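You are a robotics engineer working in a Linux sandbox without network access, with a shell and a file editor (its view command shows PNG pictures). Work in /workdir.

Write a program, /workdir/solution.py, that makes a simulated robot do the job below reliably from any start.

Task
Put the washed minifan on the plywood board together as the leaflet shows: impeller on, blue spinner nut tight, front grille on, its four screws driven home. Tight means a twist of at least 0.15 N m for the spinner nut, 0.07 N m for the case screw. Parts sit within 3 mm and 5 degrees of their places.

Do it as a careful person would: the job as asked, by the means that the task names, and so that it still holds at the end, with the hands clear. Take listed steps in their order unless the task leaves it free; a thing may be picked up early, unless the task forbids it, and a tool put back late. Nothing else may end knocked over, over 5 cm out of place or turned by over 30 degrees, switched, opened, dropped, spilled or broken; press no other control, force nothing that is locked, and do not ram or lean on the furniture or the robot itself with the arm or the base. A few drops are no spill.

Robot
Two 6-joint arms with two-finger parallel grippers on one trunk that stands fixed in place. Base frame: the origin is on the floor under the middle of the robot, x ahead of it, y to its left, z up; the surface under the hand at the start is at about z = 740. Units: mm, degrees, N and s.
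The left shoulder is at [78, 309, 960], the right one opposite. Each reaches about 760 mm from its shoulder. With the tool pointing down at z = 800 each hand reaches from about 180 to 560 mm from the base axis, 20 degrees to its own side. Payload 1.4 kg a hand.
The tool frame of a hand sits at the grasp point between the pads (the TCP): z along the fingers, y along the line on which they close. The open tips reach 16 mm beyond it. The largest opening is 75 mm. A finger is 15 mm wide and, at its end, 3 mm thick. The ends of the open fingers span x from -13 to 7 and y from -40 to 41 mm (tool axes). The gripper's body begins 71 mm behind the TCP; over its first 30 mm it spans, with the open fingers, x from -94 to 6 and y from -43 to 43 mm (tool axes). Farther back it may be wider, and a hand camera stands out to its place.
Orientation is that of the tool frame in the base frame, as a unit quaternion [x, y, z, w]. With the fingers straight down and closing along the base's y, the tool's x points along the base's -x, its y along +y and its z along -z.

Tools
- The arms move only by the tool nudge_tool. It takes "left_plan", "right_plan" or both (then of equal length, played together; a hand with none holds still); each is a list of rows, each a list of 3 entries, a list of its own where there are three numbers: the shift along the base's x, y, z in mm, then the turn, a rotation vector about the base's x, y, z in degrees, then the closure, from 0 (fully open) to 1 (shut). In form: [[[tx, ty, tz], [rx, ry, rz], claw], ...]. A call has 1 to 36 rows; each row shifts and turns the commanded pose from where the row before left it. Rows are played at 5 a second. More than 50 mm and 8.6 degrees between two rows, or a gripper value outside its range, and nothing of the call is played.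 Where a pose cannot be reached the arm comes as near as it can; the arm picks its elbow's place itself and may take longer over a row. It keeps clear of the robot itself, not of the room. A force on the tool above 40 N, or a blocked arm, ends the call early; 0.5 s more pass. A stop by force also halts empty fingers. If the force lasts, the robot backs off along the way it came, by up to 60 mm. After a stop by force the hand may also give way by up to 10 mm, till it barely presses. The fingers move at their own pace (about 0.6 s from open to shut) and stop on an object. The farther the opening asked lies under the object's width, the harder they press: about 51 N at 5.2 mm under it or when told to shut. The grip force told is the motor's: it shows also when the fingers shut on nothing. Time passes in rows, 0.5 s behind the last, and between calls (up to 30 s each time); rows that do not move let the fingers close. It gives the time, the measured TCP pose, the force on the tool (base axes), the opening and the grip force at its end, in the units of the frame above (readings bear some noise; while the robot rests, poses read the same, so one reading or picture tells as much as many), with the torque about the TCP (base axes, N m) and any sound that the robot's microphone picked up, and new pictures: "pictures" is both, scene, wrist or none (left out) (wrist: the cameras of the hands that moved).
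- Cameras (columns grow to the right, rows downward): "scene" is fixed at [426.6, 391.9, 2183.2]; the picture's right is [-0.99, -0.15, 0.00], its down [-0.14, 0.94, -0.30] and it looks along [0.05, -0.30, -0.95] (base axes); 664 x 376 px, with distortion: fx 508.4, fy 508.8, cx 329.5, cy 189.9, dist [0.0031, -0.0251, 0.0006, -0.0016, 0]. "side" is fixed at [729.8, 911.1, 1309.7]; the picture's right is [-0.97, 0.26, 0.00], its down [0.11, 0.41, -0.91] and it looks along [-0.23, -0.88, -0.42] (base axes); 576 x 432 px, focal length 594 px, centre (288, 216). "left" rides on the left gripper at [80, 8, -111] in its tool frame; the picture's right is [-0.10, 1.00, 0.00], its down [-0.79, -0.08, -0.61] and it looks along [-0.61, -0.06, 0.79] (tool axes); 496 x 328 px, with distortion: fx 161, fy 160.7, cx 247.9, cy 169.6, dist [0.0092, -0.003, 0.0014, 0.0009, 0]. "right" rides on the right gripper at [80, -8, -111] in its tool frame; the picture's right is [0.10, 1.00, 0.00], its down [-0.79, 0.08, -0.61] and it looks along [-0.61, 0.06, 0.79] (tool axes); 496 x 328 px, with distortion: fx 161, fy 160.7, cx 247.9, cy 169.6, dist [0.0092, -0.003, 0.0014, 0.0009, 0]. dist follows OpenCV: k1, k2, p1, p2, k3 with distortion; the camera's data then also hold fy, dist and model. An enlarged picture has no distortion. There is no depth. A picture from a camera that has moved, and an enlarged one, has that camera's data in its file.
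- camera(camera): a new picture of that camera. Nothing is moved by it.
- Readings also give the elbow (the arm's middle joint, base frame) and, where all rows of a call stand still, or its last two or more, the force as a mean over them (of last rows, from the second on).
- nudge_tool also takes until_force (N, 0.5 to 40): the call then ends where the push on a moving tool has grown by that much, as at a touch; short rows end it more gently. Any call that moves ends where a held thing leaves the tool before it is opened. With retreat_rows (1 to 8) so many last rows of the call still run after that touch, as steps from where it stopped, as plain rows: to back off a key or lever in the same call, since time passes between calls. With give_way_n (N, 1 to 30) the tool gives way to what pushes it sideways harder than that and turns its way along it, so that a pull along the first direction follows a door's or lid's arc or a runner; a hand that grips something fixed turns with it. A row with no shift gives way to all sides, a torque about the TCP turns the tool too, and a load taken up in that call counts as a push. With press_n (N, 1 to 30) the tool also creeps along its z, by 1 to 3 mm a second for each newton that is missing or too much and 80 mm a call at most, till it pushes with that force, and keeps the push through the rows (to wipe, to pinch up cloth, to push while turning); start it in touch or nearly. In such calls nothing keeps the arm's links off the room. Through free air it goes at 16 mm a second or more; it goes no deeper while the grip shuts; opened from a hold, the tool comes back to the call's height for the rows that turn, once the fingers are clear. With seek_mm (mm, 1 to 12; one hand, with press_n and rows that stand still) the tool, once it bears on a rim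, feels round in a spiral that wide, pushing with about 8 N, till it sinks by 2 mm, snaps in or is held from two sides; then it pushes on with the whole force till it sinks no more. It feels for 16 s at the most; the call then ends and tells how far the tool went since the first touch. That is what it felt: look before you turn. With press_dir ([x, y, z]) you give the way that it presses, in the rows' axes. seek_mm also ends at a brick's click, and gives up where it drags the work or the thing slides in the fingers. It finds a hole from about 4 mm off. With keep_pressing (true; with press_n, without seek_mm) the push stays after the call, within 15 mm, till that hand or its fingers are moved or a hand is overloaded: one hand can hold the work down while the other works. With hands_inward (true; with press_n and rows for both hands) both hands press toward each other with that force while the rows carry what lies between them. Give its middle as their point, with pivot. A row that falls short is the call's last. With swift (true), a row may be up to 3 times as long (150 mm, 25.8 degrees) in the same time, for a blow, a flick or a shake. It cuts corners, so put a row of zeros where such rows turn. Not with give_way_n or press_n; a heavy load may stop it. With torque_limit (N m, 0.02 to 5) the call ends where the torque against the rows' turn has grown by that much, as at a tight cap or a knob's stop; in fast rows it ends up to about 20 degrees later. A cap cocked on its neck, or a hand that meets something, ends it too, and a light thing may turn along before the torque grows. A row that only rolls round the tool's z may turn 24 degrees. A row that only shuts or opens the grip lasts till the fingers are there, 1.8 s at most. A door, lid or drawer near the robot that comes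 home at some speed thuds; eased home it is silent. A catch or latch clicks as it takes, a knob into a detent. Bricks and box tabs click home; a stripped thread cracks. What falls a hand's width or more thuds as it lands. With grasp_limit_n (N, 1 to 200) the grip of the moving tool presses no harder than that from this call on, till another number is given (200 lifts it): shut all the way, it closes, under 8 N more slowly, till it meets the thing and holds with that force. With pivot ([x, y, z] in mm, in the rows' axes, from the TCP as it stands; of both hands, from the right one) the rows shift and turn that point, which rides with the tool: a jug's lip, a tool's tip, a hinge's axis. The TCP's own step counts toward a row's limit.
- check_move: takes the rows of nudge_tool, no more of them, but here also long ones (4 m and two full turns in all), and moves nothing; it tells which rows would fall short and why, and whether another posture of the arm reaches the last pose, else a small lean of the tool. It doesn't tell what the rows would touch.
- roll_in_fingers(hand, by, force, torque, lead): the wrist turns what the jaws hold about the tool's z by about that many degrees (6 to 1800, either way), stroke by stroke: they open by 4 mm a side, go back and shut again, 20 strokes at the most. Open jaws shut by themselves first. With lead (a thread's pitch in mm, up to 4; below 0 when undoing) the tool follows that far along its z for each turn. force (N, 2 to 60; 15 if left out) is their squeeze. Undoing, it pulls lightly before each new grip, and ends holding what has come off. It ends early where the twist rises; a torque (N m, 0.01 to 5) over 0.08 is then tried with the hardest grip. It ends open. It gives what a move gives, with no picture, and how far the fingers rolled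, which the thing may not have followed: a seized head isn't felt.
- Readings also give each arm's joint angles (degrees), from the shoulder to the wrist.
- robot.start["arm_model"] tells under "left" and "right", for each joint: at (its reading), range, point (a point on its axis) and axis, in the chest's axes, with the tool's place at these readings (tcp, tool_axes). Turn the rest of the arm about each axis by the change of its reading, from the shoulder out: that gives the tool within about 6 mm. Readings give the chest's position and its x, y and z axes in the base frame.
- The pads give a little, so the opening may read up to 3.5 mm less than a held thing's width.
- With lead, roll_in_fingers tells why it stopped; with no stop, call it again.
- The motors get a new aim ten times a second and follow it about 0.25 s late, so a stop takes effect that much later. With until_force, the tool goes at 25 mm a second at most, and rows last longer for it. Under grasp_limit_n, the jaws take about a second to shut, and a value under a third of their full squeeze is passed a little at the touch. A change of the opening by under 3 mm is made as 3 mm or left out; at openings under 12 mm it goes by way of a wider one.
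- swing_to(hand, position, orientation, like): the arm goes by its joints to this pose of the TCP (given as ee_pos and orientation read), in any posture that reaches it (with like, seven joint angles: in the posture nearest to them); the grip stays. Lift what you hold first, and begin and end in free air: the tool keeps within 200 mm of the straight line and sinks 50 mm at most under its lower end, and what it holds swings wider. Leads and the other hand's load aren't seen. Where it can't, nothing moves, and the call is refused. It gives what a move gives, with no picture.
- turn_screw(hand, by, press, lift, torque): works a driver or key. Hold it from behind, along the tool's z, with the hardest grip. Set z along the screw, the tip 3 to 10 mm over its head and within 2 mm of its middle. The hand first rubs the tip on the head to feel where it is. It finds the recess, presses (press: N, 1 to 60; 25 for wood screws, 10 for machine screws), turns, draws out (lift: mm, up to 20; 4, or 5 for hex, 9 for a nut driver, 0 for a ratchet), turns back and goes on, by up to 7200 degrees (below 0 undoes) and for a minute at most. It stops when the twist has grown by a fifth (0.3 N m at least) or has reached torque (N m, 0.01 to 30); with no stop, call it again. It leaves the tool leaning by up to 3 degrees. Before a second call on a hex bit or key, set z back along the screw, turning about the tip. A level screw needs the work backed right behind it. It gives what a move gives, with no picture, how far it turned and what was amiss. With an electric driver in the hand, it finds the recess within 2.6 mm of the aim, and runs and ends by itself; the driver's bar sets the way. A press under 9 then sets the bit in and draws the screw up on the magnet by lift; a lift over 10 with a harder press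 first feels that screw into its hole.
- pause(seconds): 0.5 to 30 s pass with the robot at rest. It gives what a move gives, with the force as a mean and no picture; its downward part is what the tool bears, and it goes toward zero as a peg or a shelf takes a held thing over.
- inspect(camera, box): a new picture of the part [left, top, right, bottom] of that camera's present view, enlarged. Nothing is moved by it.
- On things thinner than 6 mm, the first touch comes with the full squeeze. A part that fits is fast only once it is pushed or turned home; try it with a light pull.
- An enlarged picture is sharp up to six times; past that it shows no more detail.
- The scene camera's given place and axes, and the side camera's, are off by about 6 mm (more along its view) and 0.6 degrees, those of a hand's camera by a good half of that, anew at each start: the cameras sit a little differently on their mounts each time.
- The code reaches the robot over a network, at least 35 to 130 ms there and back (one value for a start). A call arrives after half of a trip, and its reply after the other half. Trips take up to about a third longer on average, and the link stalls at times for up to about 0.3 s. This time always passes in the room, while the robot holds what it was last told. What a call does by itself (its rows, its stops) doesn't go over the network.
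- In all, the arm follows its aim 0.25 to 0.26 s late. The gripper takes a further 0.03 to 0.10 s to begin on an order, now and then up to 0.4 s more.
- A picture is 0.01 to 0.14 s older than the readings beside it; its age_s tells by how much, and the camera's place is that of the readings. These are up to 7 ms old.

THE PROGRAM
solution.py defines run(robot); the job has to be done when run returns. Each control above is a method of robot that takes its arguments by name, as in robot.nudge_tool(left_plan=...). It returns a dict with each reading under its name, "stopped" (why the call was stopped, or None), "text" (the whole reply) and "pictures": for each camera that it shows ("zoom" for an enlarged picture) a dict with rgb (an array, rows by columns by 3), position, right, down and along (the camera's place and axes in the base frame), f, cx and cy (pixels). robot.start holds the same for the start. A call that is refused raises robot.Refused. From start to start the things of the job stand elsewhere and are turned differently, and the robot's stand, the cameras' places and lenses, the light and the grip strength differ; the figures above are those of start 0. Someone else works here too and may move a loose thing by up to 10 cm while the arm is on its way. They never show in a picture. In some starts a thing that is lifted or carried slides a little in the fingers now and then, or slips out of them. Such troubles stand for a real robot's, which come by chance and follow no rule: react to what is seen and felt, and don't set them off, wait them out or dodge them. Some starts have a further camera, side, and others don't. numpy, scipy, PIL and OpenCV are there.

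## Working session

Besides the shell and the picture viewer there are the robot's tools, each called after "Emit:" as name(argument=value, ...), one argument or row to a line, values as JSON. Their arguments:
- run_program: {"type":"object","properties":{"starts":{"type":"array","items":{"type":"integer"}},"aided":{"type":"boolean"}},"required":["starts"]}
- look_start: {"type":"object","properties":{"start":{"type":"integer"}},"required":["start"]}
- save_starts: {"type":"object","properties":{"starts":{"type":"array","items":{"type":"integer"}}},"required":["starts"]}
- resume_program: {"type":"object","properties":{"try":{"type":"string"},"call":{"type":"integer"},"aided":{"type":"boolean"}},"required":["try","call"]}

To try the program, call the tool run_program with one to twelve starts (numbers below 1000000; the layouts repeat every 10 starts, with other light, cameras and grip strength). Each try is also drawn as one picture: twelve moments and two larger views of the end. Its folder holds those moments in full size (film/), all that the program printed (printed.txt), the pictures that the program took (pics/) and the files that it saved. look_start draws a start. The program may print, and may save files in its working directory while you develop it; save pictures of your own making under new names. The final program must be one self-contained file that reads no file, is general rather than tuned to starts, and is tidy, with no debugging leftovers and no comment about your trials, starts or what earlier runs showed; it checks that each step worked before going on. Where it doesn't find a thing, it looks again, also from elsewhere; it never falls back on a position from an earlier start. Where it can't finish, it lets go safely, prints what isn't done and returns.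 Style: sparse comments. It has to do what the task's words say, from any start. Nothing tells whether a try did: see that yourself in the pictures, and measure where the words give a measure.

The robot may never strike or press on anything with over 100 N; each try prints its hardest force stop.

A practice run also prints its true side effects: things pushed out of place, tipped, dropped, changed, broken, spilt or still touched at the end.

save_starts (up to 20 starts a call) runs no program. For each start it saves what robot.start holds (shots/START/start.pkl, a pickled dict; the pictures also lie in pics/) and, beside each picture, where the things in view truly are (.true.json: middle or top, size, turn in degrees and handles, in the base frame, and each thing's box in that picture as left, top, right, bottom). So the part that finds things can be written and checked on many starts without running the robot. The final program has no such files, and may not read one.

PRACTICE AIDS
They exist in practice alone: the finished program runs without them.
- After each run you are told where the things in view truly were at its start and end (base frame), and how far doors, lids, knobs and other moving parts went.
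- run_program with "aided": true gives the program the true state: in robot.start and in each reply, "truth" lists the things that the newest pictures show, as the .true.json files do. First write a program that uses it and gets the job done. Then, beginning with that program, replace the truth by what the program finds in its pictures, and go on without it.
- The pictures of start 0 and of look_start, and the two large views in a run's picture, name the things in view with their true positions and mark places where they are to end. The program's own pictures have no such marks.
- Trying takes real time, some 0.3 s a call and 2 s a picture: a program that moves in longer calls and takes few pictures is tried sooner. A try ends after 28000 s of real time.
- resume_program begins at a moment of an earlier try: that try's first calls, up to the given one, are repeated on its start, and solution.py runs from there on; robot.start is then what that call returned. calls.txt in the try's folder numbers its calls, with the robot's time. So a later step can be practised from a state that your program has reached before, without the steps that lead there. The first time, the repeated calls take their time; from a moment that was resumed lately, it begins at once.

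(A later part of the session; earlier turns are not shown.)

```bash
cd /workdir; cat src/g_fan.py src/h_screws.py
```

```text
# ---------------------------------------------------------------- impeller, nut and grille

IMPELLER_SEAT, NUT_START, NUT_SEAT, NUT_PITCH, NUT_TWIST = -41, -5.5, -11, 1.0, 0.3


def pick(hand, part, swings=(0,), seen=None):
    """Takes the part from where it was seen or is found, so that it can be put on the fan."""
    for _ in range(4):
        seen = search(hand, part) if seen is None else seen
        grip = upright_grip(hand, part, seen, hand.board[:3, 3], swings)
        if grip is None:
            raise Failed(f"the {part.name} lies out of reach")
        if take(hand, part, seen, grip):
            return hand.load
        seen = None
    raise Failed(f"the {part.name} could not be picked up")


def on_shaft(hand, part, seat):
    """The part's pose on the shaft, or None, and whether it is down on its seat."""
    for aside in (0, 30, -30):
        seated = inspect_fan(hand, (230, 25, aside)) @ shift(z=seat)
        seen = look(hand, part, seated, spread(0.4, 0.4, 6, 0.5, 0.5, 0.1), 6)
        if seen is not None and norm(offset(seated, seen)[:3]) < 4:
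            return seen, True
    return seen, False


def put_impeller(hand):
    seen = None
    for _ in range(4):
        load, seen = pick(hand, IMPELLER, seen=seen), None
        if not load.set_on(25, 4, -6, -8):
            load.lay()
            continue
        hand.move(load.goal(IMPELLER_SEAT - 5), pace=(3, 2), rest=1)
        load.let_go()
        seen, seated = on_shaft(hand, IMPELLER, IMPELLER_SEAT)
        if seated:
            return hand.park()
    raise Failed("the impeller does not go onto its shaft")


def arc(step, start, end, pose_at):
    return [pose_at(a) for a in np.linspace(start, end, int(np.ceil(abs(end - start) / step)) + 1)[1:]]


def run_nut_down(load):
    """Turns the nut on by quarter turns. True once it is tight."""
    hand, top = load.hand, min(load.place()[2], NUT_START + 1)
    for stroke in range(45):
        z = top - min(stroke * NUT_PITCH / 4, NUT_START - NUT_SEAT + 1)
        turn = lambda end, **how: hand.move(*arc(7.6, load.swing(), end, lambda a: load.goal(z - 3, a)), **how)
        if (turn(-45, torque_limit=0.15) or hand.twist > 0.15) and load.draw_tight(turn, NUT_TWIST):
            return True
        hand.move(load.goal(z - 0.5, load.swing()), gap=38, rest=1)
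        hand.move(*arc(15, load.swing(), 45, lambda a: load.goal(z - 0.5, a)), pace=(50, 20), swift=True)
        hand.catch_up(0.4)
        hand.move(load.goal(z - 0.5, 45), gap=0, rest=1, grasp_limit_n=45)
        if not holds(hand, NUT):
            break
    return False


def put_nut(hand):
    calibrate(hand)
    for _ in range(4):
        load = pick(hand, NUT, (-45, 45))
        if not load.set_on(12, 4, -3.5, NUT_START, 45):
            load.lay()
            continue
        hand.load = None
        try:
            tight = run_nut_down(load)
        finally:
            load.let_go()
        seen, seated = on_shaft(hand, NUT, NUT_SEAT)
        if tight and seated:
            return
        if seen is not None:
            raise Failed("the spinner nut does not come tight on the impeller")
    raise Failed("the spinner nut does not go onto the shaft")


def on_cage(hand):
    """The grille's pose on the cage, or None, and whether it sits there with its ears over the bosses."""
    for aside in (0, 30, -30):
        turns = sorted(range(-42, 48, 6), key=abs) if look_from(hand, hand.board[:3, 3], 270, 25, aside) else ()
        looks = (look(hand, GRILLE, hand.board @ spin(a), spread(4, 2), 18, strict=True) for a in turns)
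        seen = next((T for T in looks if T is not None), None)
        if seen is not None and (abs(offset(hand.board, seen)) < (4, 4, 3.5, 1.5, 1.5, 1.5)).all():
            return seen, True
    return seen, False


def put_grille(hand, other):
    seen = None
    for _ in range(4):
        load, seen = pick(hand, GRILLE, seen=seen), None
        if not load.set_on(32, 10, 3, 0):
            missed = holds(hand, GRILLE)
            load.lay(hand.homes[GRILLE.name])
            if missed:
                inspect_fan(hand)
            continue
        load.let_go()
        seen, seated = on_cage(hand)
        if seated:
            hand.fan = other.fan = grille
            return hand.park()
    raise Failed("the grille does not sit on the cage")


# ---------------------------------------------------------------- the screws

HEAD_LOOSE, HEAD_HOME = 14.3, 10.0
FRONT_VIEWS = (400, 30, 30, 35), (400, 30, 20, 35), (400, 30, 40, 35)
SIDE_VIEWS = (420, 30, -40, 45), (440, 30, -30, 45), (420, 30, -50, 40)
LOW_VIEWS = (340, 40, -35, 40), (360, 40, -20, 35)
SCREW_LOOKOUTS = (190, -70), (60, -170), (190, 80), (320, -170), (-160, -110), (-160, 80)
LYING_WAYS = [spin(a) @ ON_ITS_SIDE for a in range(0, 360, 15)]
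SETTING_GRIP = lying_grip(LYING_SCREW, 180, -18)


def crossing(rays, points, pull=0):
    """The point nearest to the lines through the points along the rays, if a weight may pull it toward zero."""
    across = [np.eye(3) - np.outer(ray, ray) for ray in rays]
    return np.linalg.solve(sum(across) + pull, sum(P @ p for P, p in zip(across, points)))


class Guided(Load):
    """A load whose tip is brought to one of the holes under the eye of the other hand."""

    def __init__(self, hand, eye, part, hole, height):
        super().__init__(hand, part, hand.load.held, hand.load.source, hole + height * Z)
        self.eye, self.hole, self.seen = eye, hole, eye.board

    def tip(self):
        return inv(self.frame) @ self.hand.pose @ self.held

    def sight_from(self, views):
        """What sight_tip finds from the first of the views that shows the tip."""
        for view in views:
            if holds(self.hand, self.part) and look_from(self.eye, at(self.eye.board, self.hole + 40 * Z), *view):
                seen = sight(self.eye)
                self.seen = self.eye.board if seen is None else seen
                found = self.sight_tip()
                if found:
                    return found
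        raise Failed(f"the {self.part.name}'s tip is not to be seen over the hole")

    def correct(self, rays, places, deviations, axis=None):
        """Takes in the lines on which the tip was seen, given how far off it may be ahead, aside and up. Returns how far it was."""
        ahead, tip = self.ahead(self.swing()), self.tip()
        pull = np.array([ahead, np.cross(Z, ahead), Z]).T * 0.6 / deviations
        way = crossing(rays, [place - self.place() for place in places], pull @ pull.T)
        tilt = 0 * Z if axis is None else np.degrees(np.cross(tip[:3, 2], axis))
        self.held = inv(self.hand.pose) @ self.frame @ pose(tip[:3, 3] + way, rot(tilt) @ tip[:3, :3])
        return norm(way)


class Insertion(Guided):
    """A screw on its way into its hole."""

    def __init__(self, hand, eye, hole):
        super().__init__(hand, eye, UPRIGHT_SCREW, hole, HEAD_LOOSE - SCREW)
        along_pads = spin(heading(self.held[1, :3]) - 90)
        self.held, self.source = self.held @ along_pads, self.source @ along_pads
        self.ear = pose(hole, rot(Z * heading(hole)))
        self.flat = (inv(self.held) @ hand.mount)[2, 3] < 20

    def find_tip(self, hand, fan):
        """A hand's ray to the tip and the screw's pose, in the fan's frame as the ear under the screw gives it."""
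        shot = hand.shot(at(fan @ self.tip(), 3 * Z), 21)
        shot.hide_gripper(fan @ inv(self.frame) @ self.hand.pose, self.hand.gap)
        tip = Fit(shot, screw_over_ear, fan @ self.tip(), carried(spread(3, 1.2, 2, 1, 6, 0.1), shift(z=-15)), 9)
        shot.hide(at(tip.pose, [p + z * Z for p in circle(3.2) for z in (0.5, SCREW)]))
        under = Fit(shot, ear, fan @ self.ear, spread(1.5, 0.1), 3)
        if tip.score < 0.6 or under.score < 0.55 or tip.count < 12:
            return None
        tip, camera = (self.ear @ inv(under.pose) @ T for T in (tip.pose, shot.camera))
        return unit(tip[:3, 3] - camera[:3, 3]), tip

    def sight_tip(self):
        return self.find_tip(self.eye, self.seen)

    def sights(self, watched):
        """The tip as both cameras see it. A hand that lies flat cannot see the ear, and the eye then looks twice."""
        if not self.flat:
            return [watched and self.sight_tip() or self.sight_from(LOW_VIEWS + SIDE_VIEWS), self.find_tip(self.hand, self.frame)]
        sights = [self.sight_from(LOW_VIEWS + SIDE_VIEWS)]
        with suppress(Failed):
            sights.append(self.sight_from(FRONT_VIEWS))
        return sights

    def hover(self, swing, watched):
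        """Brings the tip over the hole. It comes from above each time, so that the joints lag as they will on the way in."""
        for _ in range(5):
            self.hand.move(*(self.goal(z, swing) for z in (20.5, 17.5, 15.5, 14.5)))
            if not watched:
                self.sight_fan()
            rays, tips = zip(*filter(None, self.sights(watched)))
            askew = between(tips[0][:3, 2], self.tip()[:3, 2]) > 6
            self.correct(rays, [T[:3, 3] - self.spot for T in tips], (4, 1.5, 3), tips[0][:3, 2] if askew else None)
            self.hand.catch_up(0.7)
            if norm(self.place()[:2]) < 0.7 and not askew:
                return
            watched = True

    def feel_in(self, swing):
        """Draws the tip to and fro across the hole under a light push."""
        star = [circle(3)[k] for k in (0, 6, 8, 2, 4, 10)] + [0 * Z]
        pushed = [self.hand.pushing(self.goal(-1.5, swing, p), self.held[:3, 3], -3 * Z) for p in star]
        self.hand.move(*pushed, self.goal(-1.5, swing), pace=(3, 2), rest=1)

    def set_in(self):
        """True once the tip has sunk into the thread's mouth, past the top of the boss."""
        hand, swings = self.hand, sorted(range(-45, 76, 15), key=lambda a: abs(a - 35 * self.flat))
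        swing = next((a for a in swings if comes_down(hand, self.goal(0, a))), None)
        if swing is None or hand.travel(self.goal(25, swing), -RIM_HEIGHT):
            return False
        for attempt, passed in enumerate((0.9, 1.0, 1.1, 1.3, 1.5)):
            self.hover(swing, attempt > 0)
            hand.move(self.goal(-2, swing), pace=(2, 2), rest=1)
            if self.place()[2] > 0:
                self.feel_in(swing)
            if self.place()[2] < passed:
                return holds(hand, self.part)
        return False


def farthest_first(hand, points):
    return sorted(map(tuple, points), key=lambda p: -norm(at(hand.board, p) - hand.base))


def take_standing(hand, part, seen, hole):
    grip = upright_grip(hand, part, seen, at(hand.board, hole), least=26)
    return grip is not None and take(hand, part, seen, grip, 200)


def take_set(hand, top, hole):
    return top is not None and take_standing(hand, SET_SCREW, hand.board @ pose(top - SCREW * Z), hole)


def screw_near(hand, point, reach):
    """The best fit of a screw that lies or stands near a point of the board's frame, and its middle in that frame."""
    rests = LYING_WAYS if point[2] > 0 else [*LYING_WAYS, np.eye(4), ON_ITS_HEAD]
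    fit = silhouette(hand, [hand.board @ shift(*point[:2], ground_under(point)) @ T for T in rests], reach)
    return fit, at(inv(hand.board) @ fit.pose, MID_SCREW)


def steel_round(hand, x, y):
    """Looks over the ground round a spot, tile by tile. Returns the places that look like a screw, the likeliest first."""
    if not look_from(hand, at(hand.board, (x, y, -RIM_HEIGHT)), 360, 5):
        return []
    sight(hand)
    found = [screw_near(hand, np.array([x + dx, y + dy, -RIM_HEIGHT]), 80) for dx, dy in product((-80, 0, 80), repeat=2)]
    found = [screw_near(hand, point, 16) for fit, point in found if fit.score > 0.5]
    points = [point for fit, point in sorted(found, key=lambda item: -item[0].score) if fit.score > 0.53]
    return [p for k, p in enumerate(points) if all(norm(p - other) > 10 for other in points[:k])]


def screws_at(hand, points):
    """Yields the pose of a screw for each of the points at which a close look shows one."""
    views = cycle([(280, 5, 0), (280, 20, 35), (280, 20, -35)])
    for point in points:
        for view in islice(views, 3):
            if look_from(hand, at(hand.board, point), *view):
                sight(hand)
                fit, _ = screw_near(hand, point, 20)
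                if fit.score > 0.56:
                    yield fit.pose
                    break


def fallen_screws(hand):
    return screws_at(hand, (point for spot in SCREW_LOOKOUTS for point in steel_round(hand, *spot)))


def stray_grips(hand, seen, misses):
    """The yaw, lean and opening of each grip that gets at a fallen screw: roomy and square ones first, more mixed after each miss."""
    grips = []
    for yaw, lean in product(heading(seen[:3, 2]) + np.arange(0, 360, 15), (-30, -15, 0, 15, 32, 48)):
        T = level_grip(STRAY_SCREW, yaw, lean)(seen)
        askew, way_in = abs(T[:3, 1] @ seen[:3, 2]), [T @ shift(z=-back) for back in (110, 70, 45, 25, 10, 0)]
        if askew < 0.9 and hand.room(T) > 2:
            opening, on_board = 20 + 14 * askew, inv(hand.board) @ way_in
            room = min(finger_room(on_board, opening), finger_room(on_board[-1:], 8) + 4)
            leeway = hand.leeway([shift(z=35) @ way_in[0], *way_in], opening, FIXTURE) + 2.5  # the hulls are that much too large
            if room > -3 and leeway > 0:
                awkward = 5 * askew ** 2 + abs(lean + 10) / 20 + T[:3, 0] @ seen[:3, 2] + 2 * max(1 - room, 0)
                grips.append((awkward - min(room, leeway, 9) + np.random.normal(0, 0.3 + misses), yaw, lean, opening))
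    return [grip[1:] for grip in sorted(grips)]


def lay_handy(hand, seen, lean):
    """Lays a fallen screw on free wood, where it can be taken anew. One that stood is leant over till it topples."""
    if abs(seen[2, 2]) < 0.7:
        grip = lying_grip(STRAY_SCREW, 180 * (hand.load.held[0, 2] < 0), lean)
    else:
        grip = lying_grip(STRAY_SCREW, *((180, 48) if lean < 8 else (0, -30)))
    handy = shift(260, -15, -RIM_HEIGHT) @ spin(90) @ ON_ITS_SIDE
    place = next(free_places(hand, STRAY_SCREW, handy, grip, SETTING_GRIP), handy)
    hand.load = Load(hand, STRAY_SCREW, inv(grip(place)) @ place, place)
    hand.load.lay()


def move_screw(hand, seen, misses):
    """Takes a fallen screw by any grip, coming in along the fingers, and lays it handier. False if that fails."""
    for yaw, lean, opening in stray_grips(hand, seen, misses):
        grip = level_grip(STRAY_SCREW, yaw, lean)
        far, near = (grip(seen) @ shift(z=-back) for back in (110, 35))
        if hand.can(far, grip(seen)):
            hand.travel(far, gap=opening)
            taken = not hand.move(near, pace=(12, 4), rest=1) and seize(hand, STRAY_SCREW, seen, grip, 200, -far[:3, 2])
            hand.move(far, pace=(10, 4))
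            if taken:
                lay_handy(hand, seen, lean)
            return taken
    return False


def take_fallen(hand, seen, hole, misses):
    """Takes a fallen screw so that it can be stood in the hole, or else lays it handier for that. False if neither works."""
    grip = seen[2, 2] > 0.7 and upright_grip(hand, UPRIGHT_SCREW, seen, at(hand.board, hole), least=26)
    if grip:
        return take(hand, UPRIGHT_SCREW, seen, grip, 200)
    if abs(seen[2, 2]) < 0.7 and hand.room(SETTING_GRIP(seen)) > 5 and comes_down(hand, SETTING_GRIP(seen)):
        return take(hand, LYING_SCREW, seen, SETTING_GRIP, 200)
    return move_screw(hand, seen, misses)


def clear_ear(hand, hole):
    """If a screw lies on the ear of this empty hole, moves it to the board."""
    for misses in range(4):
        seen = next(screws_at(hand, [hole + EAR_TOP * Z]), None)
        if seen is None or move_screw(hand, seen, misses):
            return


def fetch_screw(hand, holders, hole):
    """Takes a screw from the next holder that has one, or else one that has fallen.

    One that is picked up lying can be stood only in the holes on the hand's side, so these give theirs to the others.
    """
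    for holder in islice(holders, 2 * len(HOLDERS)):
        if take_standing(hand, STANDING_SCREW, hand.board @ pose(holder + (STANDING - SCREW) * Z), hole):
            return
    if hole[0] < 0 and any(take_set(hand, top, hole) for other, top in sorted(find_heads(hand).items()) if other[0] > 0):
        return
    for _ in range(5):
        if not any(take_fallen(hand, seen, hole, k) for k, seen in enumerate(fallen_screws(hand))) or hand.load:
            break
    if not hand.load:
        raise Failed("a fallen screw could not be picked up")


def stand_screw(hand, eye, hole):
    """Stands the held screw in the hole, or puts it back. True if it went in."""
    hand.load = Insertion(hand, eye, hole)
    try:
        went_in = hand.load.set_in()
    except Failed:
        went_in = False
    if went_in:
        hand.release(13.5)
    eye.park()
    if not went_in:
        hand.load.lay()
    return went_in


def find_heads(hand):
    """For each hole, where a head stands at it in the fan's frame, as seen from several sides, or None."""
    lines = {tuple(hole): [] for hole in HOLES}
    for view, aside in enumerate((-40, 0, 40, 20, -20)):
        if view > 2 and min(map(len, lines.values())) > 1:
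            break
        fan = inspect_fan(hand, (310, 25 if aside else 5, aside))
        for hole, found in lines.items():
            guess = fan @ pose(hole + (HEAD_LOOSE - SCREW) * Z)
            seen = look(hand, SET_SCREW, guess, spread(2.5, 2.5, 2, 0.5, 0.5, 0.1), 6, strict=True)
            if seen is not None:
                top, eye = at(inv(fan), [at(seen, SCREW * Z), at(hand.pose, hand.mount[:3, 3])])
                found.append((unit(top - eye), top))
    proud = lambda found: len(found) > 1 and crossing(*zip(*found))[2] > HEAD_HOME
    return {hole: np.mean(found, 0)[1] if proud(found) else None for hole, found in lines.items()}


def put_screw(hand, eye, hole, holders, again):
    for attempt in range(4):
        if attempt or again:
            clear_ear(hand, hole)
        fetch_screw(hand, holders, hole)
        if stand_screw(hand, eye, hole) or find_heads(hand)[tuple(hole)] is not None:
            return


def reset_screw(hand, eye, hole, top):
    """Takes a screw that has missed the thread, by where the top of its head is, and stands it in the hole anew."""
    if take_set(hand, top, hole):
        stand_screw(hand, eye, hole)


def put_screws(hand, eye):
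    inspect_fan(hand)
    holders, wrong = cycle(farthest_first(hand, HOLDERS)), dict.fromkeys(map(tuple, HOLES))
    for again, play in enumerate((2.6, 2.8, 2.8, 3.0, 3.2, 3.5)):
        for hole in farthest_first(hand, wrong):
            with suppress(Failed):
                if wrong[hole] is None:
                    put_screw(hand, eye, np.array(hole), holders, again)
                else:
                    reset_screw(hand, eye, np.array(hole), wrong[hole])
            empty(hand)
        wrong = {hole: top for hole, top in find_heads(hand).items() if top is None or norm(top - hole - HEAD_LOOSE * Z) > play}
        if not wrong:
            return
    raise Failed(f"{len(wrong)} of the screws could not be stood in the holes")
```

```bash
cd /workdir; cat src/i_drive.py src/j_run.py; ls dev; cat dev/mk.sh dev/watch.py dev/e41.py dev/e42.py dev/e43.py
```

```text
# ---------------------------------------------------------------- driving
# The wrist cannot stand over the long driver, so the hand holds it from the side and swings round the screw.

HOVER, SCREW_PITCH, PUSH, SCREW_TWIST = 4.5, 0.7, 10, 0.22
STEPS = np.array([-45, -15, 15, 45])
DRIVING_GRIP = lying_grip(DRIVER, 180, DRIVER_LEAN - 90)


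class Drive(Guided):
    """The screwdriver at work on one screw. Heights are the tip's over the head."""

    def __init__(self, hand, eye, hole, height):
        super().__init__(hand, eye, DRIVER, hole, height)
        self.leads, self.top = np.full(len(STEPS), -0.5), self.spot.copy()

    def sight_tip(self):
        """From where the eye is: its ray, the top of the screw's head and the driver's pose, in the fan's frame."""
        shot = self.eye.shot(at(self.seen, self.hole + 60 * Z), 60)
        for wider in (1, 3):
            doubt = carried(wider ** 2 * spread(4, 4, 3, 2, 2, 0.1), shift(z=-DRIVER_REACH))
            tip = Fit(shot, driver_tip, self.seen @ self.tip(), doubt, 18 * wider)
            if tip.score > 0.58:
                break
        shot.hide(at(tip.pose, [p + z * Z for p in circle(3.5) for z in (2, 40)]))
        top = Fit(shot, head_on_ear, self.seen @ pose(self.spot - SCREW * Z), spread(1.5, 1.5, 2, 0.5, 0.5, 0.1), 6)
        if top.score < 0.48 or tip.score < 0.55:
            return None
        top, tip, camera = (inv(self.seen) @ T for T in (top.pose, tip.pose, shot.camera))
        return unit(tip[:3, 3] - camera[:3, 3]), at(top, SCREW * Z), tip

    def aim(self):
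        """Measures from two sides how the driver stands over the screw, and where the top of its head is."""
        rays, tops, tips = zip(self.sight_from(FRONT_VIEWS), self.sight_from(SIDE_VIEWS))
        axis = unit(np.cross(*(np.cross(ray, T[:3, 2]) for ray, T in zip(rays, tips))))
        self.correct(rays, [T[:3, 3] - top for T, top in zip(tips, tops)], 20, axis * np.sign(axis[2]))
        self.top = crossing(rays, tops)

    def shifted(self):
        """Whether the driver has swung or slid so far in the fingers that it needs a new grip."""
        return (abs(offset(DRIVER.rest, DRIVING_GRIP(DRIVER.rest) @ self.held)[:3]) > (25, 25, 13)).any()

    def laying(self, place):
        """The wrist leans no farther than it did to take the driver, and the board swings that back in the fingers."""
        T = DRIVING_GRIP(place)
        T = pose(at(place, DRIVER.grip) - at(T @ self.held, DRIVER.grip)) @ T
        return min(T, super().laying(place), key=lambda T: T[2, 2])

    def descent(self):
        return [self.goal(HOVER + z, 45) for z in (5, 2, 0.5, 0)]

    def hover(self):
        """Brings the tip over the recess: the arm tells its height, and one picture the rest. False if that won't do."""
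        for _ in range(4):
            ray, top, tip = self.sight_tip() or self.sight_from(SIDE_VIEWS)
            if self.correct([ray], [tip[:3, 3] - top], (2, 1, 0.3)) > 3.5:
                break
            self.hand.catch_up(0.6)
            if norm(self.place()[:2]) < 1.4:
                return True
            self.hand.move(self.goal(HOVER + 5, 45), *self.descent())
        return False

    def pressed(self, T, share):
        return self.hand.pushing(T, self.held[:3, 3], -share * PUSH * Z)

    def seated(self, swing, share=1.0):
        lead = np.interp(swing, STEPS, self.leads) * unit(self.ahead(swing) - Z)
        return self.pressed(self.goal(-3 * share, swing, share * lead), share)

    def ease(self):
        """Learns from the tipping moment in the fingers how far to lead the tip, so that it is pushed straight down."""
        tipping = self.hand.moment @ self.hand.pose[:3, 1] + 0.03
        self.leads = np.clip(self.leads - 3 * tipping * (STEPS < self.swing() + 25), -7, 4)

    def land(self):
        """Sets the tip into the recess and presses on it. Returns how high it then stands."""
        self.hand.move(self.goal(2, 45), self.goal(0, 45), *(self.seated(45, share) for share in (0.1, 0.4, 1)))
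        return self.place()[2]

    def turn(self, end, **how):
        self.hand.move(*arc(8, self.swing(), end, self.seated), pace=(30, 8.5), **how)
        self.ease()

    def stroke(self):
        """A quarter turn in steps. True if the screw has come tight."""
        self.ease()
        for end in STEPS[-2::-1]:
            self.turn(end)
            if self.hand.twist > 0.13:
                return self.draw_tight(self.turn, SCREW_TWIST)
        return False

    def lift(self, *onward):
        """Draws the tip out of the recess and swings back."""
        swing, place = self.swing(), self.place()
        out = self.pressed(self.goal(0, swing, place), 0.4), self.goal(2, swing, place), self.goal(5, swing, place * (X + Y))
        self.hand.move(*out, *arc(19, swing - 1, 45, lambda a: self.goal(12, a)), *onward, pace=(50, 20), swift=True)

    def strokes(self, count):
        """Turns the screw on for as long as the tip lands as deep as before. True once it is tight."""
        self.hand.catch_up(1)
        self.hand.move(self.goal(12, 45), *self.descent(), grasp_limit_n=200)
        lowest, highest = -6.5, 1
        for left in reversed(range(count)):
            if not self.hover():
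                break
            z = self.land()
            landed = lowest < z < highest
            tight = landed and self.stroke()
            self.spot[2] = max(self.spot[2] - landed * SCREW_PITCH / 4, HEAD_HOME)
            if tight or not landed or not left:
                self.lift()
                return tight
            lowest, highest = z - 1.8, z + 1.3
            self.lift(*self.descent())
        self.hand.move(self.goal(12, 45))
        return False

    def idles(self):
        """Whether the screw has been turned and turned without going down."""
        return self.spot[2] <= HEAD_HOME and self.top[2] > HEAD_LOOSE - 0.5

    def run_down(self):
        """Drives the screw, with the driver measured anew every few strokes. True once it is tight and home."""
        self.hand.travel(self.goal(18, 45), -RIM_HEIGHT)
        self.aim()
        tight = 0
        for _ in range(14):
            tight = tight + 1 if self.strokes(8) else 0
            self.aim()
            if tight and self.top[2] < HEAD_HOME + 1.4 * tight:
                return True
            if tight > 1 or self.shifted() or self.idles():
                break
        return False


def move_driver(hand, seen, places):
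    """Moves the screwdriver to the first of the places to which a grip leads."""
    grips = [lying_grip(DRIVER, turn, lean) for lean in (0, 20, -10, 35, -20, 45) for turn in (0, 180)]
    grips = sorted((grip for grip in grips if comes_down(hand, grip(seen))), key=lambda grip: off_trunk(grip(seen)) < 30)
    for place in places if grips else ():
        for grip in (grip for grip in grips if comes_down(hand, grip(hand.board @ place))):
            if take(hand, DRIVER, seen, grip):
                hand.load.lay(place)
            return
    raise Failed("the screwdriver lies out of reach")


def fetch_driver(hand):
    """Takes the screwdriver firmly by the grip for driving, after laying it handier for that if need be."""
    for _ in range(6):
        seen = search(hand, DRIVER)
        if hand.room(DRIVING_GRIP(seen)) <= 5 or not comes_down(hand, DRIVING_GRIP(seen)):
            move_driver(hand, seen, free_places(hand, DRIVER, inv(hand.board) @ seen, DRIVING_GRIP))
        elif take(hand, DRIVER, seen, DRIVING_GRIP, 200):
            return
    raise Failed("the screwdriver could not be picked up")


def drive_screw(hand, eye, hole):
    """Drives one screw, with a new grip on the driver where the old one fails. A screw that does not bite is set anew."""
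    height = HEAD_LOOSE
    for _ in range(7):
        if not hand.load:
            fetch_driver(hand)
        hand.load = drive = Drive(hand, eye, hole, height)
        with suppress(Failed):
            if drive.run_down():
                return eye.park()
        eye.park()
        drive.lay()
        height = drive.spot[2]
        if drive.idles():
            height = HEAD_LOOSE
            reset_screw(hand, eye, hole, drive.top)
    raise Failed("a screw does not go home")


def drive_screws(hand, eye):
    for hole in HOLES[[2, 0, 3, 1]]:
        drive_screw(hand, eye, hole)


def return_driver(hand):
    """Lays the screwdriver where it was first taken from."""
    home = hand.homes.get(DRIVER.name)
    for _ in range(4):
        if home is None:
            return
        seen = search(hand, DRIVER)
        miss = inv(hand.board @ home) @ seen
        if norm(at(miss, DRIVER.middle) - DRIVER.middle) < 18 and between(miss[:3, 2], Z) < 12:
            return
        move_driver(hand, seen, [home])
    raise Failed("the screwdriver is not back in its place")


# ---------------------------------------------------------------- the job

def restore_board(hand):
    """The screwdriver goes back first, unless its place is out of reach till the board is back."""
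    with suppress(Failed):
        return_driver(hand)
    empty(hand)
    return_board(hand)


def run(robot):
    left, right = Hand(robot, "left"), Hand(robot, "right")
    work = [("board in reach", draw_board, left, right), ("impeller on", put_impeller, right),
            ("spinner nut tight", put_nut, left), ("grille on", put_grille, left, right),
            ("screws in", put_screws, right, left), ("screws driven home", drive_screws, right, left)]
    clearing = [("left hand empty", empty, left), ("left hand clear", left.park), ("right hand empty", empty, right),
                ("board back", restore_board, right), ("screwdriver back", return_driver, right), ("right hand clear", right.park)]

    def succeeds(name, step, *hands):
        try:
            step(*hands)
        except (Failed, robot.Refused) as trouble:
            print(f"Not done: {name} ({trouble}).")
            return False
        print(f"Done: {name}.")
        return True

    while work and succeeds(*work.pop(0)):
        pass
    for name, *_ in work:
        print(f"Not done: {name}.")
    for step in clearing:
        succeeds(*step)
cover.py
cover2.py
crop.py
dm.py
e1.py
e10.py
e11.py
e12.py
e13.py
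e14.py
e15.py
e16.py
e17.py
e18.py
e19.py
e2.py
e20.py
e21.py
e22.py
e23.py
e24.py
e3.py
e30.py
e31.py
e32.py
e33.py
e4.py
e40.py
e41.py
e42.py
e43.py
e5.py
e6.py
e7.py
e8.py
e9.py
ed.py
hooks.py
kin.py
lg.py
lib0.py
meas.py
mk.sh
mock.py
mock42.py
mock43.py
mont.py
names.py
pl.py
pm.py
prep.py
probe1.py
probe2.py
pv.py
rs.sh
sil.py
t1.py
t10.py
t100.py
t101.py
t102.py
t103.py
t104.py
t105.py
t106.py
t107.py
t11.py
t110.py
t111.py
t112.py
t113.py
t12.py
t13.py
t14.py
t15.py
t16.py
t17.py
t18.py
t19.py
t2.py
t20.py
t21.py
t22.py
t23.py
t24.py
t3.py
t30.py
t31.py
t32.py
t33.py
t34.py
t35.py
t36.py
t37.py
t38.py
t4.py
t40.py
t41.py
t42.py
t5.py
t50.py
t51.py
t52.py
t53.py
t54.py
t6.py
t60.py
t61.py
t62.py
t63.py
t64.py
t65.py
t66.py
t67.py
t7.py
t70.py
t71.py
t72.py
t73.py
t74.py
t75.py
t76.py
t77.py
t78.py
t8.py
t80.py
t81.py
t82.py
t83.py
t84.py
t85.py
t86.py
t9.py
t90.py
t91.py
t92.py
t93.py
t94.py
t95.py
t96.py
t97.py
t98.py
t99.py
vz.py
w.py
watch.py
#!/bin/bash
cd /workdir; cat src/*.py dev/hooks.py "$@" > solution.py; python3 -m py_compile solution.py
def wrapf(name, show, owner=None):
    f = getattr(owner, name) if owner else globals()[name]
    def g(*a, **k):
        try: r = f(*a, **k)
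        except Failed as e: log('>>', name, 'FAILED', e); raise
        try: log('>>', name, *show(r, *a, **k))
        except Exception as e: log('>> showerr', name, repr(e))
        return r
    g.__name__ = name
    setattr(owner, name, g) if owner else globals().__setitem__(name, g)
LAST = {}
_getattr = Spy.__getattr__
def _ga(s, k):
    f = _getattr(s, k)
    if k not in ('inspect', 'camera'): return f
    def g(**kw):
        o = f(**kw); LAST.update(truth(o)); return o
    return g
Spy.__getattr__ = _ga
def tr(*names): return [(n[:9], [(t['centre'], t['yaw'], t['tilt']) for t in LAST.get(n, [])]) for n in names]
def trs(p): return [(t['centre'], t['yaw'], t['tilt']) for t in LAST.get('case screw', []) if norm((np.array(t['centre']) - p)[:2]) < 25]
TRUE = {'impeller': 'fan impeller', 'spinner nut': 'spinner nut', 'grille': 'front grille', 'screw': 'case screw', 'screwdriver': 'cross screwdriver'}
now = lambda h: 't%.0f' % h.robot.last.get('time', h.reply['time'])
wrapf('slide_board', lambda r, h, way: (now(h), way, h.board[:3, 3], heading(h.board[:3, 0]), tr('motor cage')))
wrapf('calibrate', lambda r, h: (now(h), h.side, h.bias, h.board[:3, 3], tr('motor cage')))
wrapf('search', lambda r, h, p, *f: (now(h), p.name, at(r, p.middle), 'on board', at(inv(h.board) @ r, p.middle), heading(r[:3, 2]), tr(TRUE[p.name])))
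wrapf('seize', lambda r, h, p, *a: (now(h), p.name, r, h.gap, h.load and h.load.held[:3, 3]))
wrapf('set_on', lambda r, s, *a: (now(s.hand), s.part.name, r, s.place(), 'tilt', between((s.hand.pose @ s.held)[:3, 2], Z)), Load)
wrapf('in_hand', lambda r, s: (s.part.name, r, s.held[:3, 3], s.held[:3, 2]), Load)
wrapf('lay', lambda r, s, *a: (now(s.hand), s.part.name), Load)
wrapf('draw_tight', lambda r, s, *a: (now(s.hand), r, s.swing(), s.hand.twist, s.place()), Load)
wrapf('run_nut_down', lambda r, s: (now(s.hand), r, s.place()))
wrapf('on_shaft', lambda r, h, p, z: (now(h), p.name, r[1], r[0] is not None and offset(h.board @ shift(z=z), r[0]), tr(TRUE[p.name], 'motor cage')))
wrapf('on_cage', lambda r, h: (now(h), r[1], r[0] is not None and offset(h.board, r[0]), tr('front grille', 'motor cage')))
wrapf('find_heads', lambda r, h: (now(h), [(None if t is None else t - k, trs(at(h.board, k))) for k, t in (h.shot() and r).items()]))
wrapf('aim', lambda r, s: (now(s.hand), s.hole[:2], 'top %.2f spot %.2f' % (s.top[2], s.spot[2]), s.place(), 'tilt %.1f' % between(s.tip()[:3, 2], Z), s.held[:3, 3], trs(at(s.hand.board, s.hole))), Drive)
wrapf('sight_tip', lambda r, s: (r and (r[1] - s.spot, r[2][:3, 3] - r[1] - s.place()), trs(at(s.hand.board, s.hole))), Drive)
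wrapf('land', lambda r, s: (now(s.hand), s.place(), s.hand.force[2], s.hand.twist), Drive)
wrapf('turn', lambda r, s, *a, **k: ('%.0f' % s.swing(), s.place(), 'leads', s.leads, 'tip %.2f' % (s.hand.moment @ s.hand.pose[:3, 1]), 'tw', s.hand.twist, s.hand.force[2], s.hand.gap, s.hand.reply[s.hand.side + '_grasp_force']), Drive)
def rel(s):
    c = (LAST.get('motor cage') or LAST.get('front grille'))[0]; y = heading(s.hand.board[:3, 0]); B = pose((*c['centre'][:2], 841), rot(Z * (y + wrap(c['yaw'] - y, 90))))
    return [(at(inv(B), t['centre']) - s.hole, t['yaw'], t['tilt']) for t in LAST.get('case screw', []) if norm((at(inv(B), t['centre']) - s.hole)[:2]) < 25]
wrapf('find_tip', lambda r, s, h, fan: (h.side, r and (r[0], r[1][:3, 3] - s.spot, r[1][:3, 2]), 'arm', s.place(), 'TRUE', rel(s)), Insertion)
wrapf('correct', lambda r, s, *a: ('%.2f' % r, s.place(), s.held[:3, 3], s.held[:3, 2]), Guided)
wrapf('hover', lambda r, s, *a: (now(s.hand), s.place()), Insertion)
wrapf('feel_in', lambda r, s, *a: (now(s.hand), s.place(), s.hand.force), Insertion)
_feel = Insertion.feel_in
def _lfeel(s, *a):
    s.hand.shot(at(s.frame, s.spot), 20)
    try: log('>> landed', s.place(), s.hand.force, rel(s))
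    except Exception: log('>> landed', s.place(), s.hand.force)
    return _feel(s, *a)
Insertion.feel_in = _lfeel
wrapf('set_in', lambda r, s: (now(s.hand), r, s.hole[:2], s.place(), s.hand.force, s.hand.shot() and rel(s)), Insertion)
wrapf('stand_screw', lambda r, h, e, hole: (now(h), r, h.shot() and trs(at(h.board, hole))))
def loose(h): return [(at(inv(h.board), t['centre']), t['tilt']) for t in LAST.get('case screw', []) if t['centre'][2] < 771 or t['tilt'] > 10]
wrapf('steel_round', lambda r, h, x, y: (now(h), x, y, r, 'TRUE', h.shot() and loose(h)))
wrapf('stray_grips', lambda r, h, seen, k: (k, len(r), [(int(wrap(y - heading(seen[:3, 2]))), l, int(o)) for y, l, o in r[:4]]))
wrapf("move_screw", lambda r, h, seen, k: (now(h), r, 'TRUE', h.shot() and loose(h)))
wrapf('take_fallen', lambda r, h, seen, hole, k: (now(h), r, bool(h.load), at(inv(h.board) @ seen, MID_SCREW), '%.1f' % seen[2, 2]))
wrapf('find_again', lambda r, h: (now(h), h.board[:3, 3]))
wrapf('strokes', lambda r, s, n: (now(s.hand), r), Drive)
wrapf('drive_screw', lambda r, h, e, hole: (now(h), hole, trs(at(h.board, hole))))
for _k in ('draw_board', 'put_impeller', 'put_nut', 'put_grille', 'put_screws', 'drive_screws', 'return_driver', 'return_board'):
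    wrapf(_k, lambda r, *h: (now(h[0]), 'call', h[0].robot.n))
_run = run
_run = run
DROPS = {}
_travel = Hand.travel
RNG = [None]
def _dtravel(s, goal, height=80, gap=None):
    rng = RNG[0]
    if s.robot.last.get('time', 0) > LIMIT[0]: LIMIT[0] += 200; raise s.robot.Refused('time')
    if s.load and DROPS.get(s.load.part.name) and sys._getframe(1).f_code.co_name != 'lay':
        DROPS[s.load.part.name] -= 1; part = s.load.part
        s.aim = s.reading; r = s.route(goal, height); where = [at(inv(s.board) @ T @ s.load.held, part.middle) for T in r]
        R = {'screw': 8, 'spinner nut': 18, 'impeller': 75, 'grille': 115}[part.name]
        ok = [k for k, p in enumerate(where) if norm(p[:2]) > 105 + R and np.linalg.norm((HOLES - p)[:, :2], axis=1).min() > 26 + R] or [0]
        k = ok[int(len(ok) * rng.random() ** .6)]; T = r[k] @ pose(R=rot(rng.normal(0, 5, 3)))
        rows, s.aim = s.rows(r[:k] + [T], (30, 8)); rows = rows[:36]
        for j in range(max(len(rows) - 1, 0), len(rows)): rows[j] = [rows[j][0], rows[j][1], 1 - (part.width + 12) / 75]
        s.take(s.robot.nudge_tool(**{s.side + '_plan': rows})); s.aim = s.reading; s.move(gap=0, rest=3)
        snap(s, 'drop_%d' % s.robot.n, None, 0)
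        log('>> DROPPED', part.name, where[k], [(at(inv(s.board), t['centre']), t['tilt']) for t in LAST.get(TRUE[part.name], []) if part.name != 'screw' or t['centre'][2] < 771 or t['tilt'] > 10])
        return 'left the tool'
    return _travel(s, goal, height, gap)
Hand.travel = _dtravel
_ground = Ground.__init__
def _kground(s, shot, frame, z, *a):
    _ground(s, shot, frame, z, *a); _n[0] += 1; keep(shot, 'g%03d_%d' % (_n[0], z))
Ground.__init__ = _kground
LIMIT = [1000]
def run(robot):
    robot = Spy(robot); RNG[0] = np.random.default_rng(int(abs(sum(robot.start['pictures']['scene']['position'])) * 10))
    left, right = Hand(robot, "left"), Hand(robot, "right")
    def attempt(f, *a):
        try: f(*a); return True
        except Failed as e: print('failed', f.__name__, e); return False
    def nuts():
        calibrate(left)
        for _ in range(5):
            DROPS['spinner nut'] = 1; load = pick(left, NUT, (-45, 45)); load.set_on(12, 4, -3.5, NUT_START, 45); load.lay()
        search(left, NUT)
    def screw(hole, holder):
        DROPS['screw'] = 2; put_screw(right, left, np.array(hole), iter([holder]))
    try:
        draw_board(left, right)
        DROPS['impeller'] = 2; attempt(put_impeller, right); empty(right); right.park()
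        attempt(nuts); empty(left)
        DROPS['grille'] = 1
        if attempt(put_grille, left, right):
            inspect_fan(right)
            for hole, holder in zip(farthest_first(right, HOLES), farthest_first(right, HOLDERS)):
                attempt(screw, hole, holder); empty(right)
    except robot.Refused as e: print('refused', e)
    DROPS.clear(); empty(left); left.park(); empty(right); attempt(return_board, right); right.park()
_run = run
DROPS = {}
_travel = Hand.travel
RNG = [None]
def _dtravel(s, goal, height=80, gap=None):
    rng = RNG[0]
    if s.robot.last.get('time', 0) > LIMIT[0]: LIMIT[0] += 200; raise s.robot.Refused('time')
    if s.load and DROPS.get(s.load.part.name) and sys._getframe(1).f_code.co_name != 'lay':
        DROPS[s.load.part.name] -= 1; part = s.load.part
        s.aim = s.reading; r = [s.pose] + s.route(goal, height); where = [at(inv(s.board) @ T @ s.load.held, part.middle) for T in r]
        ok = [k for k, p in enumerate(where) if norm(p[:2]) > 125 and np.linalg.norm((HOLES - p)[:, :2], axis=1).min() > 36] or [0]
        k = ok[int(len(ok) * rng.random() ** 1.5)]; T = r[k] @ pose(R=rot(rng.normal(0, 9, 3)))
        rows, s.aim = s.rows(s.aim, r[:k] + [T], (30, 8)); rows = rows[:36]
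        rows[-1] = [rows[-1][0], rows[-1][1], 1 - (part.width + 12) / 75]
        s.take(s.robot.nudge_tool(**{s.side + '_plan': rows})); s.aim = s.reading; s.move(gap=0, rest=3)
        snap(s, 'drop_%d' % s.robot.n, None, 0)
        log('>> DROPPED', part.name, where[k], loose(s))
        return 'left the tool'
    return _travel(s, goal, height, gap)
Hand.travel = _dtravel
LIMIT = [1050]
def run(robot):
    robot = Spy(robot); rng = RNG[0] = np.random.default_rng(int(abs(sum(robot.start['pictures']['scene']['position'])) * 10))
    left, right = Hand(robot, "left"), Hand(robot, "right")
    def attempt(f, *a):
        try: f(*a); return True
        except Failed as e: print('failed', f.__name__, e); return False
    def upturn(holder):
        h = right; seen = h.board @ pose(holder + (STANDING - SCREW) * Z)
        yaw = h.toward(seen[:3, 3])
        if not take(h, STANDING_SCREW, seen, lambda T: pose(at(T, 16 * Z), leaning(yaw, -12)) @ shift(-2.5, 0, -12.5), 200): return
        T = pose(at(h.board, (235, 20, -82)), leaning(yaw, 48)) @ shift(-2.5, 0, -12.5)
        h.load.lay(inv(h.board) @ T @ h.load.held)
        look_from(h, at(h.board, (235, 25, -84)), 280, 5); sight(h); fit, _ = screw_near(h, np.array([235, 25.]), 40)
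        g = lying_grip(LYING_SCREW, 0, -28)
        if fit.score < .55 or not comes_down(h, g(fit.pose)) or not take(h, LYING_SCREW, fit.pose, g, 200): return
        for _ in range(200):
            p = at(h.board, (rng.uniform(130, 270), rng.uniform(-150, 40), -83.5)); T = pose(p, leaning(h.toward(p) + rng.uniform(-60, 60), 51)) @ shift(-2.5, 0, -12.5)
            if comes_down(h, T): break
        h.load.lay(inv(h.board) @ T @ h.load.held); h.shot(); log('>> DROPPED upturned', loose(h))
    def screw(k, hole, holder):
        FIXTURE.pop()
        if k == 3: upturn(np.array(holder))
        else: DROPS['screw'] = 1
        put_screw(right, left, np.array(hole), iter([holder] * (1 + (k != 3))))
    try:
        draw_board(left, right)
        attempt(put_impeller, right); empty(right); right.park(); calibrate(left)
        if attempt(put_grille, left, right):
            inspect_fan(right); hs = farthest_first(right, HOLDERS); FIXTURE.extend(np.array(h) + cylinder(6, 0, 13) for h in hs[::-1])
            for k, hole, holder in zip((0, 3, 1, 2), farthest_first(right, HOLES)[::-1], hs):
                attempt(screw, k, hole, holder); empty(right)
    except robot.Refused as e: print('refused', e)
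    DROPS.clear(); empty(left); left.park(); empty(right); attempt(return_board, right); right.park()
_run = run
_travel = Hand.travel
def _dtravel(s, goal, height=80, gap=None):
    if s.robot.last.get('time', 0) > LIMIT[0]: LIMIT[0] += 200; raise s.robot.Refused('time')
    return _travel(s, goal, height, gap)
Hand.travel = _dtravel
LIMIT = [1020]
def mend(hand, eye):
    holders = iter([])
    for play in (2.6, 2.8, 2.8, 3.0, 3.2, 3.5):
        wrong = {hole: top for hole, top in find_heads(hand).items() if top is None or norm(top - hole - HEAD_LOOSE * Z) > play}
        if not wrong:
            return print('mended', now(hand))
        for hole in farthest_first(hand, wrong):
            try:
                if wrong[hole] is None: put_screw(hand, eye, np.array(hole), holders, 1)
                else: reset_screw(hand, eye, np.array(hole), wrong[hole])
            except Failed as e: print('failed', e)
            empty(hand)
def run(robot):
    robot = Spy(robot); rng = np.random.default_rng(int(abs(sum(robot.start['pictures']['scene']['position'])) * 10))
    left, right = Hand(robot, "left"), Hand(robot, "right")
    def attempt(f, *a):
        try: f(*a); return True
        except Failed as e: print('failed', f.__name__, e); return False
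    def spoil(hole):
        if not take_set(right, hole + HEAD_LOOSE * Z, hole): return print('no retake')
        s = right.load; h = right; out = unit(hole)
        # lay it over on the ear by leaning the hand
        p = at(h.board, hole + rng.uniform(0, 7) * out + rng.uniform(-6, 6) * np.cross(Z, out) + 7.5 * Z)
        T0 = h.pose @ s.held
        for _ in range(100):
            T = pose(p, rot(rng.uniform(17, 22) * rot(Z * rng.uniform(0, 360)) @ X) @ T0[:3, :3]) @ inv(s.held)
            if h.room(T) > 6 and h.clear(T): break
        h.move(shift(z=12) @ T, pace=(6, 4), rest=1); h.settle(shift(z=8) @ T); h.lower(T); h.load = None
        h.move(gap=22, rest=2); h.move(shift(z=45) @ h.pose, pace=(8, 4)); h.shot(); log('>> DROPPED on ear', hole, loose(h))
    try:
        draw_board(left, right)
        attempt(put_impeller, right); empty(right); right.park(); calibrate(left)
        if attempt(put_grille, left, right) and attempt(put_screws, right, left):
            print('screws in', now(right))
            hole = HOLES[rng.choice([0, 0, 1, 1, 2, 3, 3, 3])]; print('hole', hole)
            attempt(spoil, hole); attempt(mend, right, left)
    except robot.Refused as e: print('refused', e)
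    empty(left); left.park(); empty(right); attempt(return_board, right); right.park()
```

```bash
cd /workdir; cat dev/hooks.py; ls runs/051_start110 | tr '\n' ' ' | cut -c1-2500; echo; python3 dev/names.py; awk '{ if (length($0) > 134) print FILENAME": "FNR": "length($0) }' src/*.py
```

```text
# ======== development only
import pickle, time, sys
np.set_printoptions(precision=2, suppress=True, linewidth=190)
_log = None; _n = [0]; _t0 = time.time()
def log(*a):
    global _log
    _log = _log or open('log.txt', 'w')
    print(*a, file=_log, flush=True)
class Spy:
    def __init__(s, r): s.r = r; s.n = 0; s.last = r.start
    def __getattr__(s, k):
        f = getattr(s.r, k)
        if not callable(f) or k == 'Refused': return f
        def g(**kw):
            o = f(**kw); s.n += 1; s.last = o
            if k == 'check_move' and 'fall short' in o['text']: log('   check', s.n, len(list(kw.values())[0]), o['text'][:170].replace('\n', ' '))
            return o
        return g
def truth(o):
    th = {}
    for t in o.get('truth', []): th.setdefault(t['name'], []).append(t)
    return th
_move = Hand.move
def _lmove(s, *a, **k):
    r = _move(s, *a, **k); o = s.reply; b = inv(s.board) @ s.pose
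    log('#%d %s t%.1f %s at' % (s.robot.n, sys._getframe(1).f_code.co_name, o['time'], s.side[0]), b[:3, 3], 'err', s.reading[:3, 3] - s.aim[:3, 3], rotvec(s.reading @ inv(s.aim)),
        'F', s.force, 'M', o[s.side + '_moment'], 'gap', s.gap, o[s.side + '_grasp_force'], r or '', note(o))
    return r
Hand.move = _lmove
_fit = Fit.__init__
def _lfit(s, shot, model, guess, doubt, tries=4):
    t = time.time(); _fit(s, shot, model, guess, doubt, tries); _n[0] += 1
    name = 'f%03d_%s' % (_n[0], model.__name__.strip('<>'))
    log('   ', name, 'score %.2f n %d' % (s.score, s.count), 'off', offset(guess, s.pose), '%.1fs' % (time.time() - t))
    pickle.dump(dict(rgb=cv2.imencode('.png', shot.rgb.astype(np.uint8))[1], free=cv2.imencode('.png', shot.free)[1], f=shot.f, centre=shot.centre, camera=shot.camera, guess=guess, doubt=doubt, tries=tries,
                     pose=s.pose, score=s.score, information=s.information, meta=getattr(shot, 'meta', None), model=model.__name__, pixel=Edges(shot, model, s.pose).pixel), open(name + '.pkl', 'wb'))
Fit.__init__ = _lfit
_sil = Silhouette.__init__
def _lsil(s, shot, poses, reach):
    t = time.time(); _sil(s, shot, poses, reach); _n[0] += 1; name = 's%03d_%d' % (_n[0], reach); B = shot.meta['board']; m = at(s.pose, MID_SCREW)
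    near = [(np.array(t['centre']) - m, t['tilt']) for t in LAST.get('case screw', []) if norm(np.array(t['centre']) - m) < 25]
    log('   ', name, 'score %.2f' % s.score, at(inv(B), m), 'z %.1f hd %.0f' % (s.pose[2, 2], heading((inv(B) @ s.pose)[:3, 2])), 'moved', m - at(poses[0], MID_SCREW), near, '%.1fs' % (time.time() - t))
    px = shot.pixel(at(s.pose, np.vstack([cylinder(2.5, 0, 1), cylinder(4.5, 14, 18)])))
    pickle.dump(dict(rgb=cv2.imencode('.png', shot.rgb.astype(np.uint8))[1], free=cv2.imencode('.png', shot.free)[1], f=shot.f, centre=shot.centre, camera=shot.camera, poses=poses, reach=reach,
                     pose=s.pose, score=s.score, meta=shot.meta, pixel=px, true=LAST.get('case screw')), open(name + '.pkl', 'wb'))
Silhouette.__init__ = _lsil
def keep(shot, name):
    pickle.dump(dict(rgb=cv2.imencode('.png', shot.rgb.astype(np.uint8))[1], free=cv2.imencode('.png', shot.free)[1], f=shot.f, centre=shot.centre, camera=shot.camera, meta=getattr(shot, 'meta', None)), open(name + '.pkl', 'wb'))
def true_board(o):
    t = truth(o).get('fan board'); return t and (t[0]['centre'], t[0]['yaw'])
def note(o):
    return ' | '.join(l for l in o['text'].split('\n') if not l.startswith(('left_', 'right_', 'time:', 'chest', 'truth', 'left joints', 'right joints')) and l.strip())[:330]
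import base64, zlib
def checkpoint(robot, name, hands, **more):
    st = {h.side: {k: v for k, v in h.__dict__.items() if k not in ('robot', 'reply', 'wide', 'claw_')} for h in hands}
    for h in hands: st[h.side]['wide'] = (h.wide.f, h.wide.centre, h.wide.free.shape)
    pickle.dump(dict(call=robot.n, hands=st, more=more), open('ck_%s.pkl' % name, 'wb')); log('CHECKPOINT', name, robot.n)
def restore(robot):
    d = pickle.loads(base64.b64decode(STATE)); hs = []; robot.n = d['call']
    for side in ('left', 'right'):
        h = Hand.__new__(Hand); h.__dict__.update(d['hands'][side]); h.robot = robot; f, c, sh = h.wide
        h.wide = Shot(dict(rgb=np.zeros(sh + (3,)), f=f, cx=c[0], cy=c[1]), np.eye(4)); h.reply = robot.start; hs.append(h)
    return hs[0], hs[1], d['more']
def tell(robot, *names):
    for t in robot.last.get('truth', []):
        if t['name'] in names: log('      TRUE', t['name'], t['centre'], t['yaw'], t['tilt'], t['foot_top_z'])
def snap(hand, name, point, radius):
    s = hand.shot(point, radius); keep(s, name); return s
_shot = Hand.shot
def _lshot(s, *a, **k):
    r = _shot(s, *a, **k); o = s.robot.last; z = o['pictures']['zoom']
    r.meta = dict(side=s.side, base=s.base, joints=s.joints, bias=s.bias, mount=s.mount, board=s.board, gap=s.gap, aim=s.aim, q7=s.reply[s.side + '_joint angles'], nominal=Shot(z).camera, hand=s.pose)
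    return r
Hand.shot = _lshot
def which(robot):
    return {(427, 392, 2183): 0, (-199, 170, 1553): 1, (663, -369, 1670): 2, (495, -937, 1241): 3, (-372, 214, 1212): 4, (483, 953, 1227): 5, (186, 120, 1801): 6, (109, -720, 1111): 7, (-183, 270, 1545): 8, (190, -966, 1233): 9, (894, 807, 1130): 10, (702, 894, 1215): 11, (316, 79, 1820): 12, (515, -924, 1279): 13, (636, 1013, 1180): 14, (-556, -30, 1401): 15, (118, -960, 1170): 16, (244, -753, 1199): 17, (-376, 247, 1176): 18, (355, -676, 1396): 19}.get(tuple(round(x) for x in robot.start['pictures']['scene']['position']), -1)
calls.txt f001_cage.pkl f002_cage.pkl f003_cage.pkl f004_cage.pkl f005_cage.pkl f006_cage.pkl f007_cage.pkl f008_cage.pkl f009_cage.pkl f010_cage.pkl f011_cage.pkl f012_cage.pkl f013_open_fingers.pkl f014_cage.pkl f015_cage.pkl f016_cage.pkl f017_holders.pkl f018_cage.pkl f019_holders.pkl f020_holders.pkl f021_cage.pkl f022_holders.pkl f023_holders.pkl f024_cage.pkl f025_impeller.pkl f026_impeller.pkl f027_impeller.pkl f028_impeller.pkl f029_cage.pkl f030_cage.pkl f031_impeller.pkl f032_open_fingers.pkl f033_cage.pkl f034_cage.pkl f035_cage.pkl f036_grille.pkl f037_grille.pkl f038_grille.pkl f039_grille.pkl f040_grille.pkl f041_grille.pkl f042_grille.pkl f043_grille.pkl f044_grille.pkl f045_grille.pkl f046_grille.pkl f047_grille.pkl f048_cage.pkl f049_grille.pkl f050_grille.pkl f051_grille.pkl f052_grille.pkl f053_grille.pkl f054_grille.pkl f055_grille.pkl f056_grille.pkl f057_grille.pkl f058_grille.pkl f059_grille.pkl f060_grille.pkl f061_grille.pkl f062_grille.pkl f063_grille.pkl f064_grille.pkl f065_grille.pkl f066_grille.pkl f067_grille.pkl f068_grille.pkl f069_grille.pkl f070_grille.pkl f071_grille.pkl f072_grille.pkl f073_grille.pkl f074_grille.pkl f075_grille.pkl f076_grille.pkl f077_grille.pkl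 f078_grille.pkl f079_grille.pkl f080_grille.pkl f081_grille.pkl f082_grille.pkl f083_grille.pkl f084_grille.pkl f085_grille.pkl f086_grille.pkl f087_grille.pkl f088_grille.pkl f089_grille.pkl f090_grille.pkl f091_grille.pkl f092_grille.pkl f093_grille.pkl f094_holders.pkl f095_holders.pkl f096_cage.pkl f097_holders.pkl f098_holders.pkl f099_cage.pkl film film.png log.txt pics printed.txt solution.py 

unused local step in slopes
unused local zero in slopes
unused local radius in circle
unused local ring in cylinder
unused local g in lambda
unused local b in lambda
unused local g in lambda
unused local skin in finger_room
unused local gap in gripper_hulls
unused local solids in leeway
unused local ground in find_board
unused local shot in search
unused local doubt in search
unused local place in upright_grip
unused local pose_at in arc
unused local proud in find_heads
unused local play in put_screws
longest line 137
src/c_parts.py: 12: 137
src/d_arm.py: 15: 136
```

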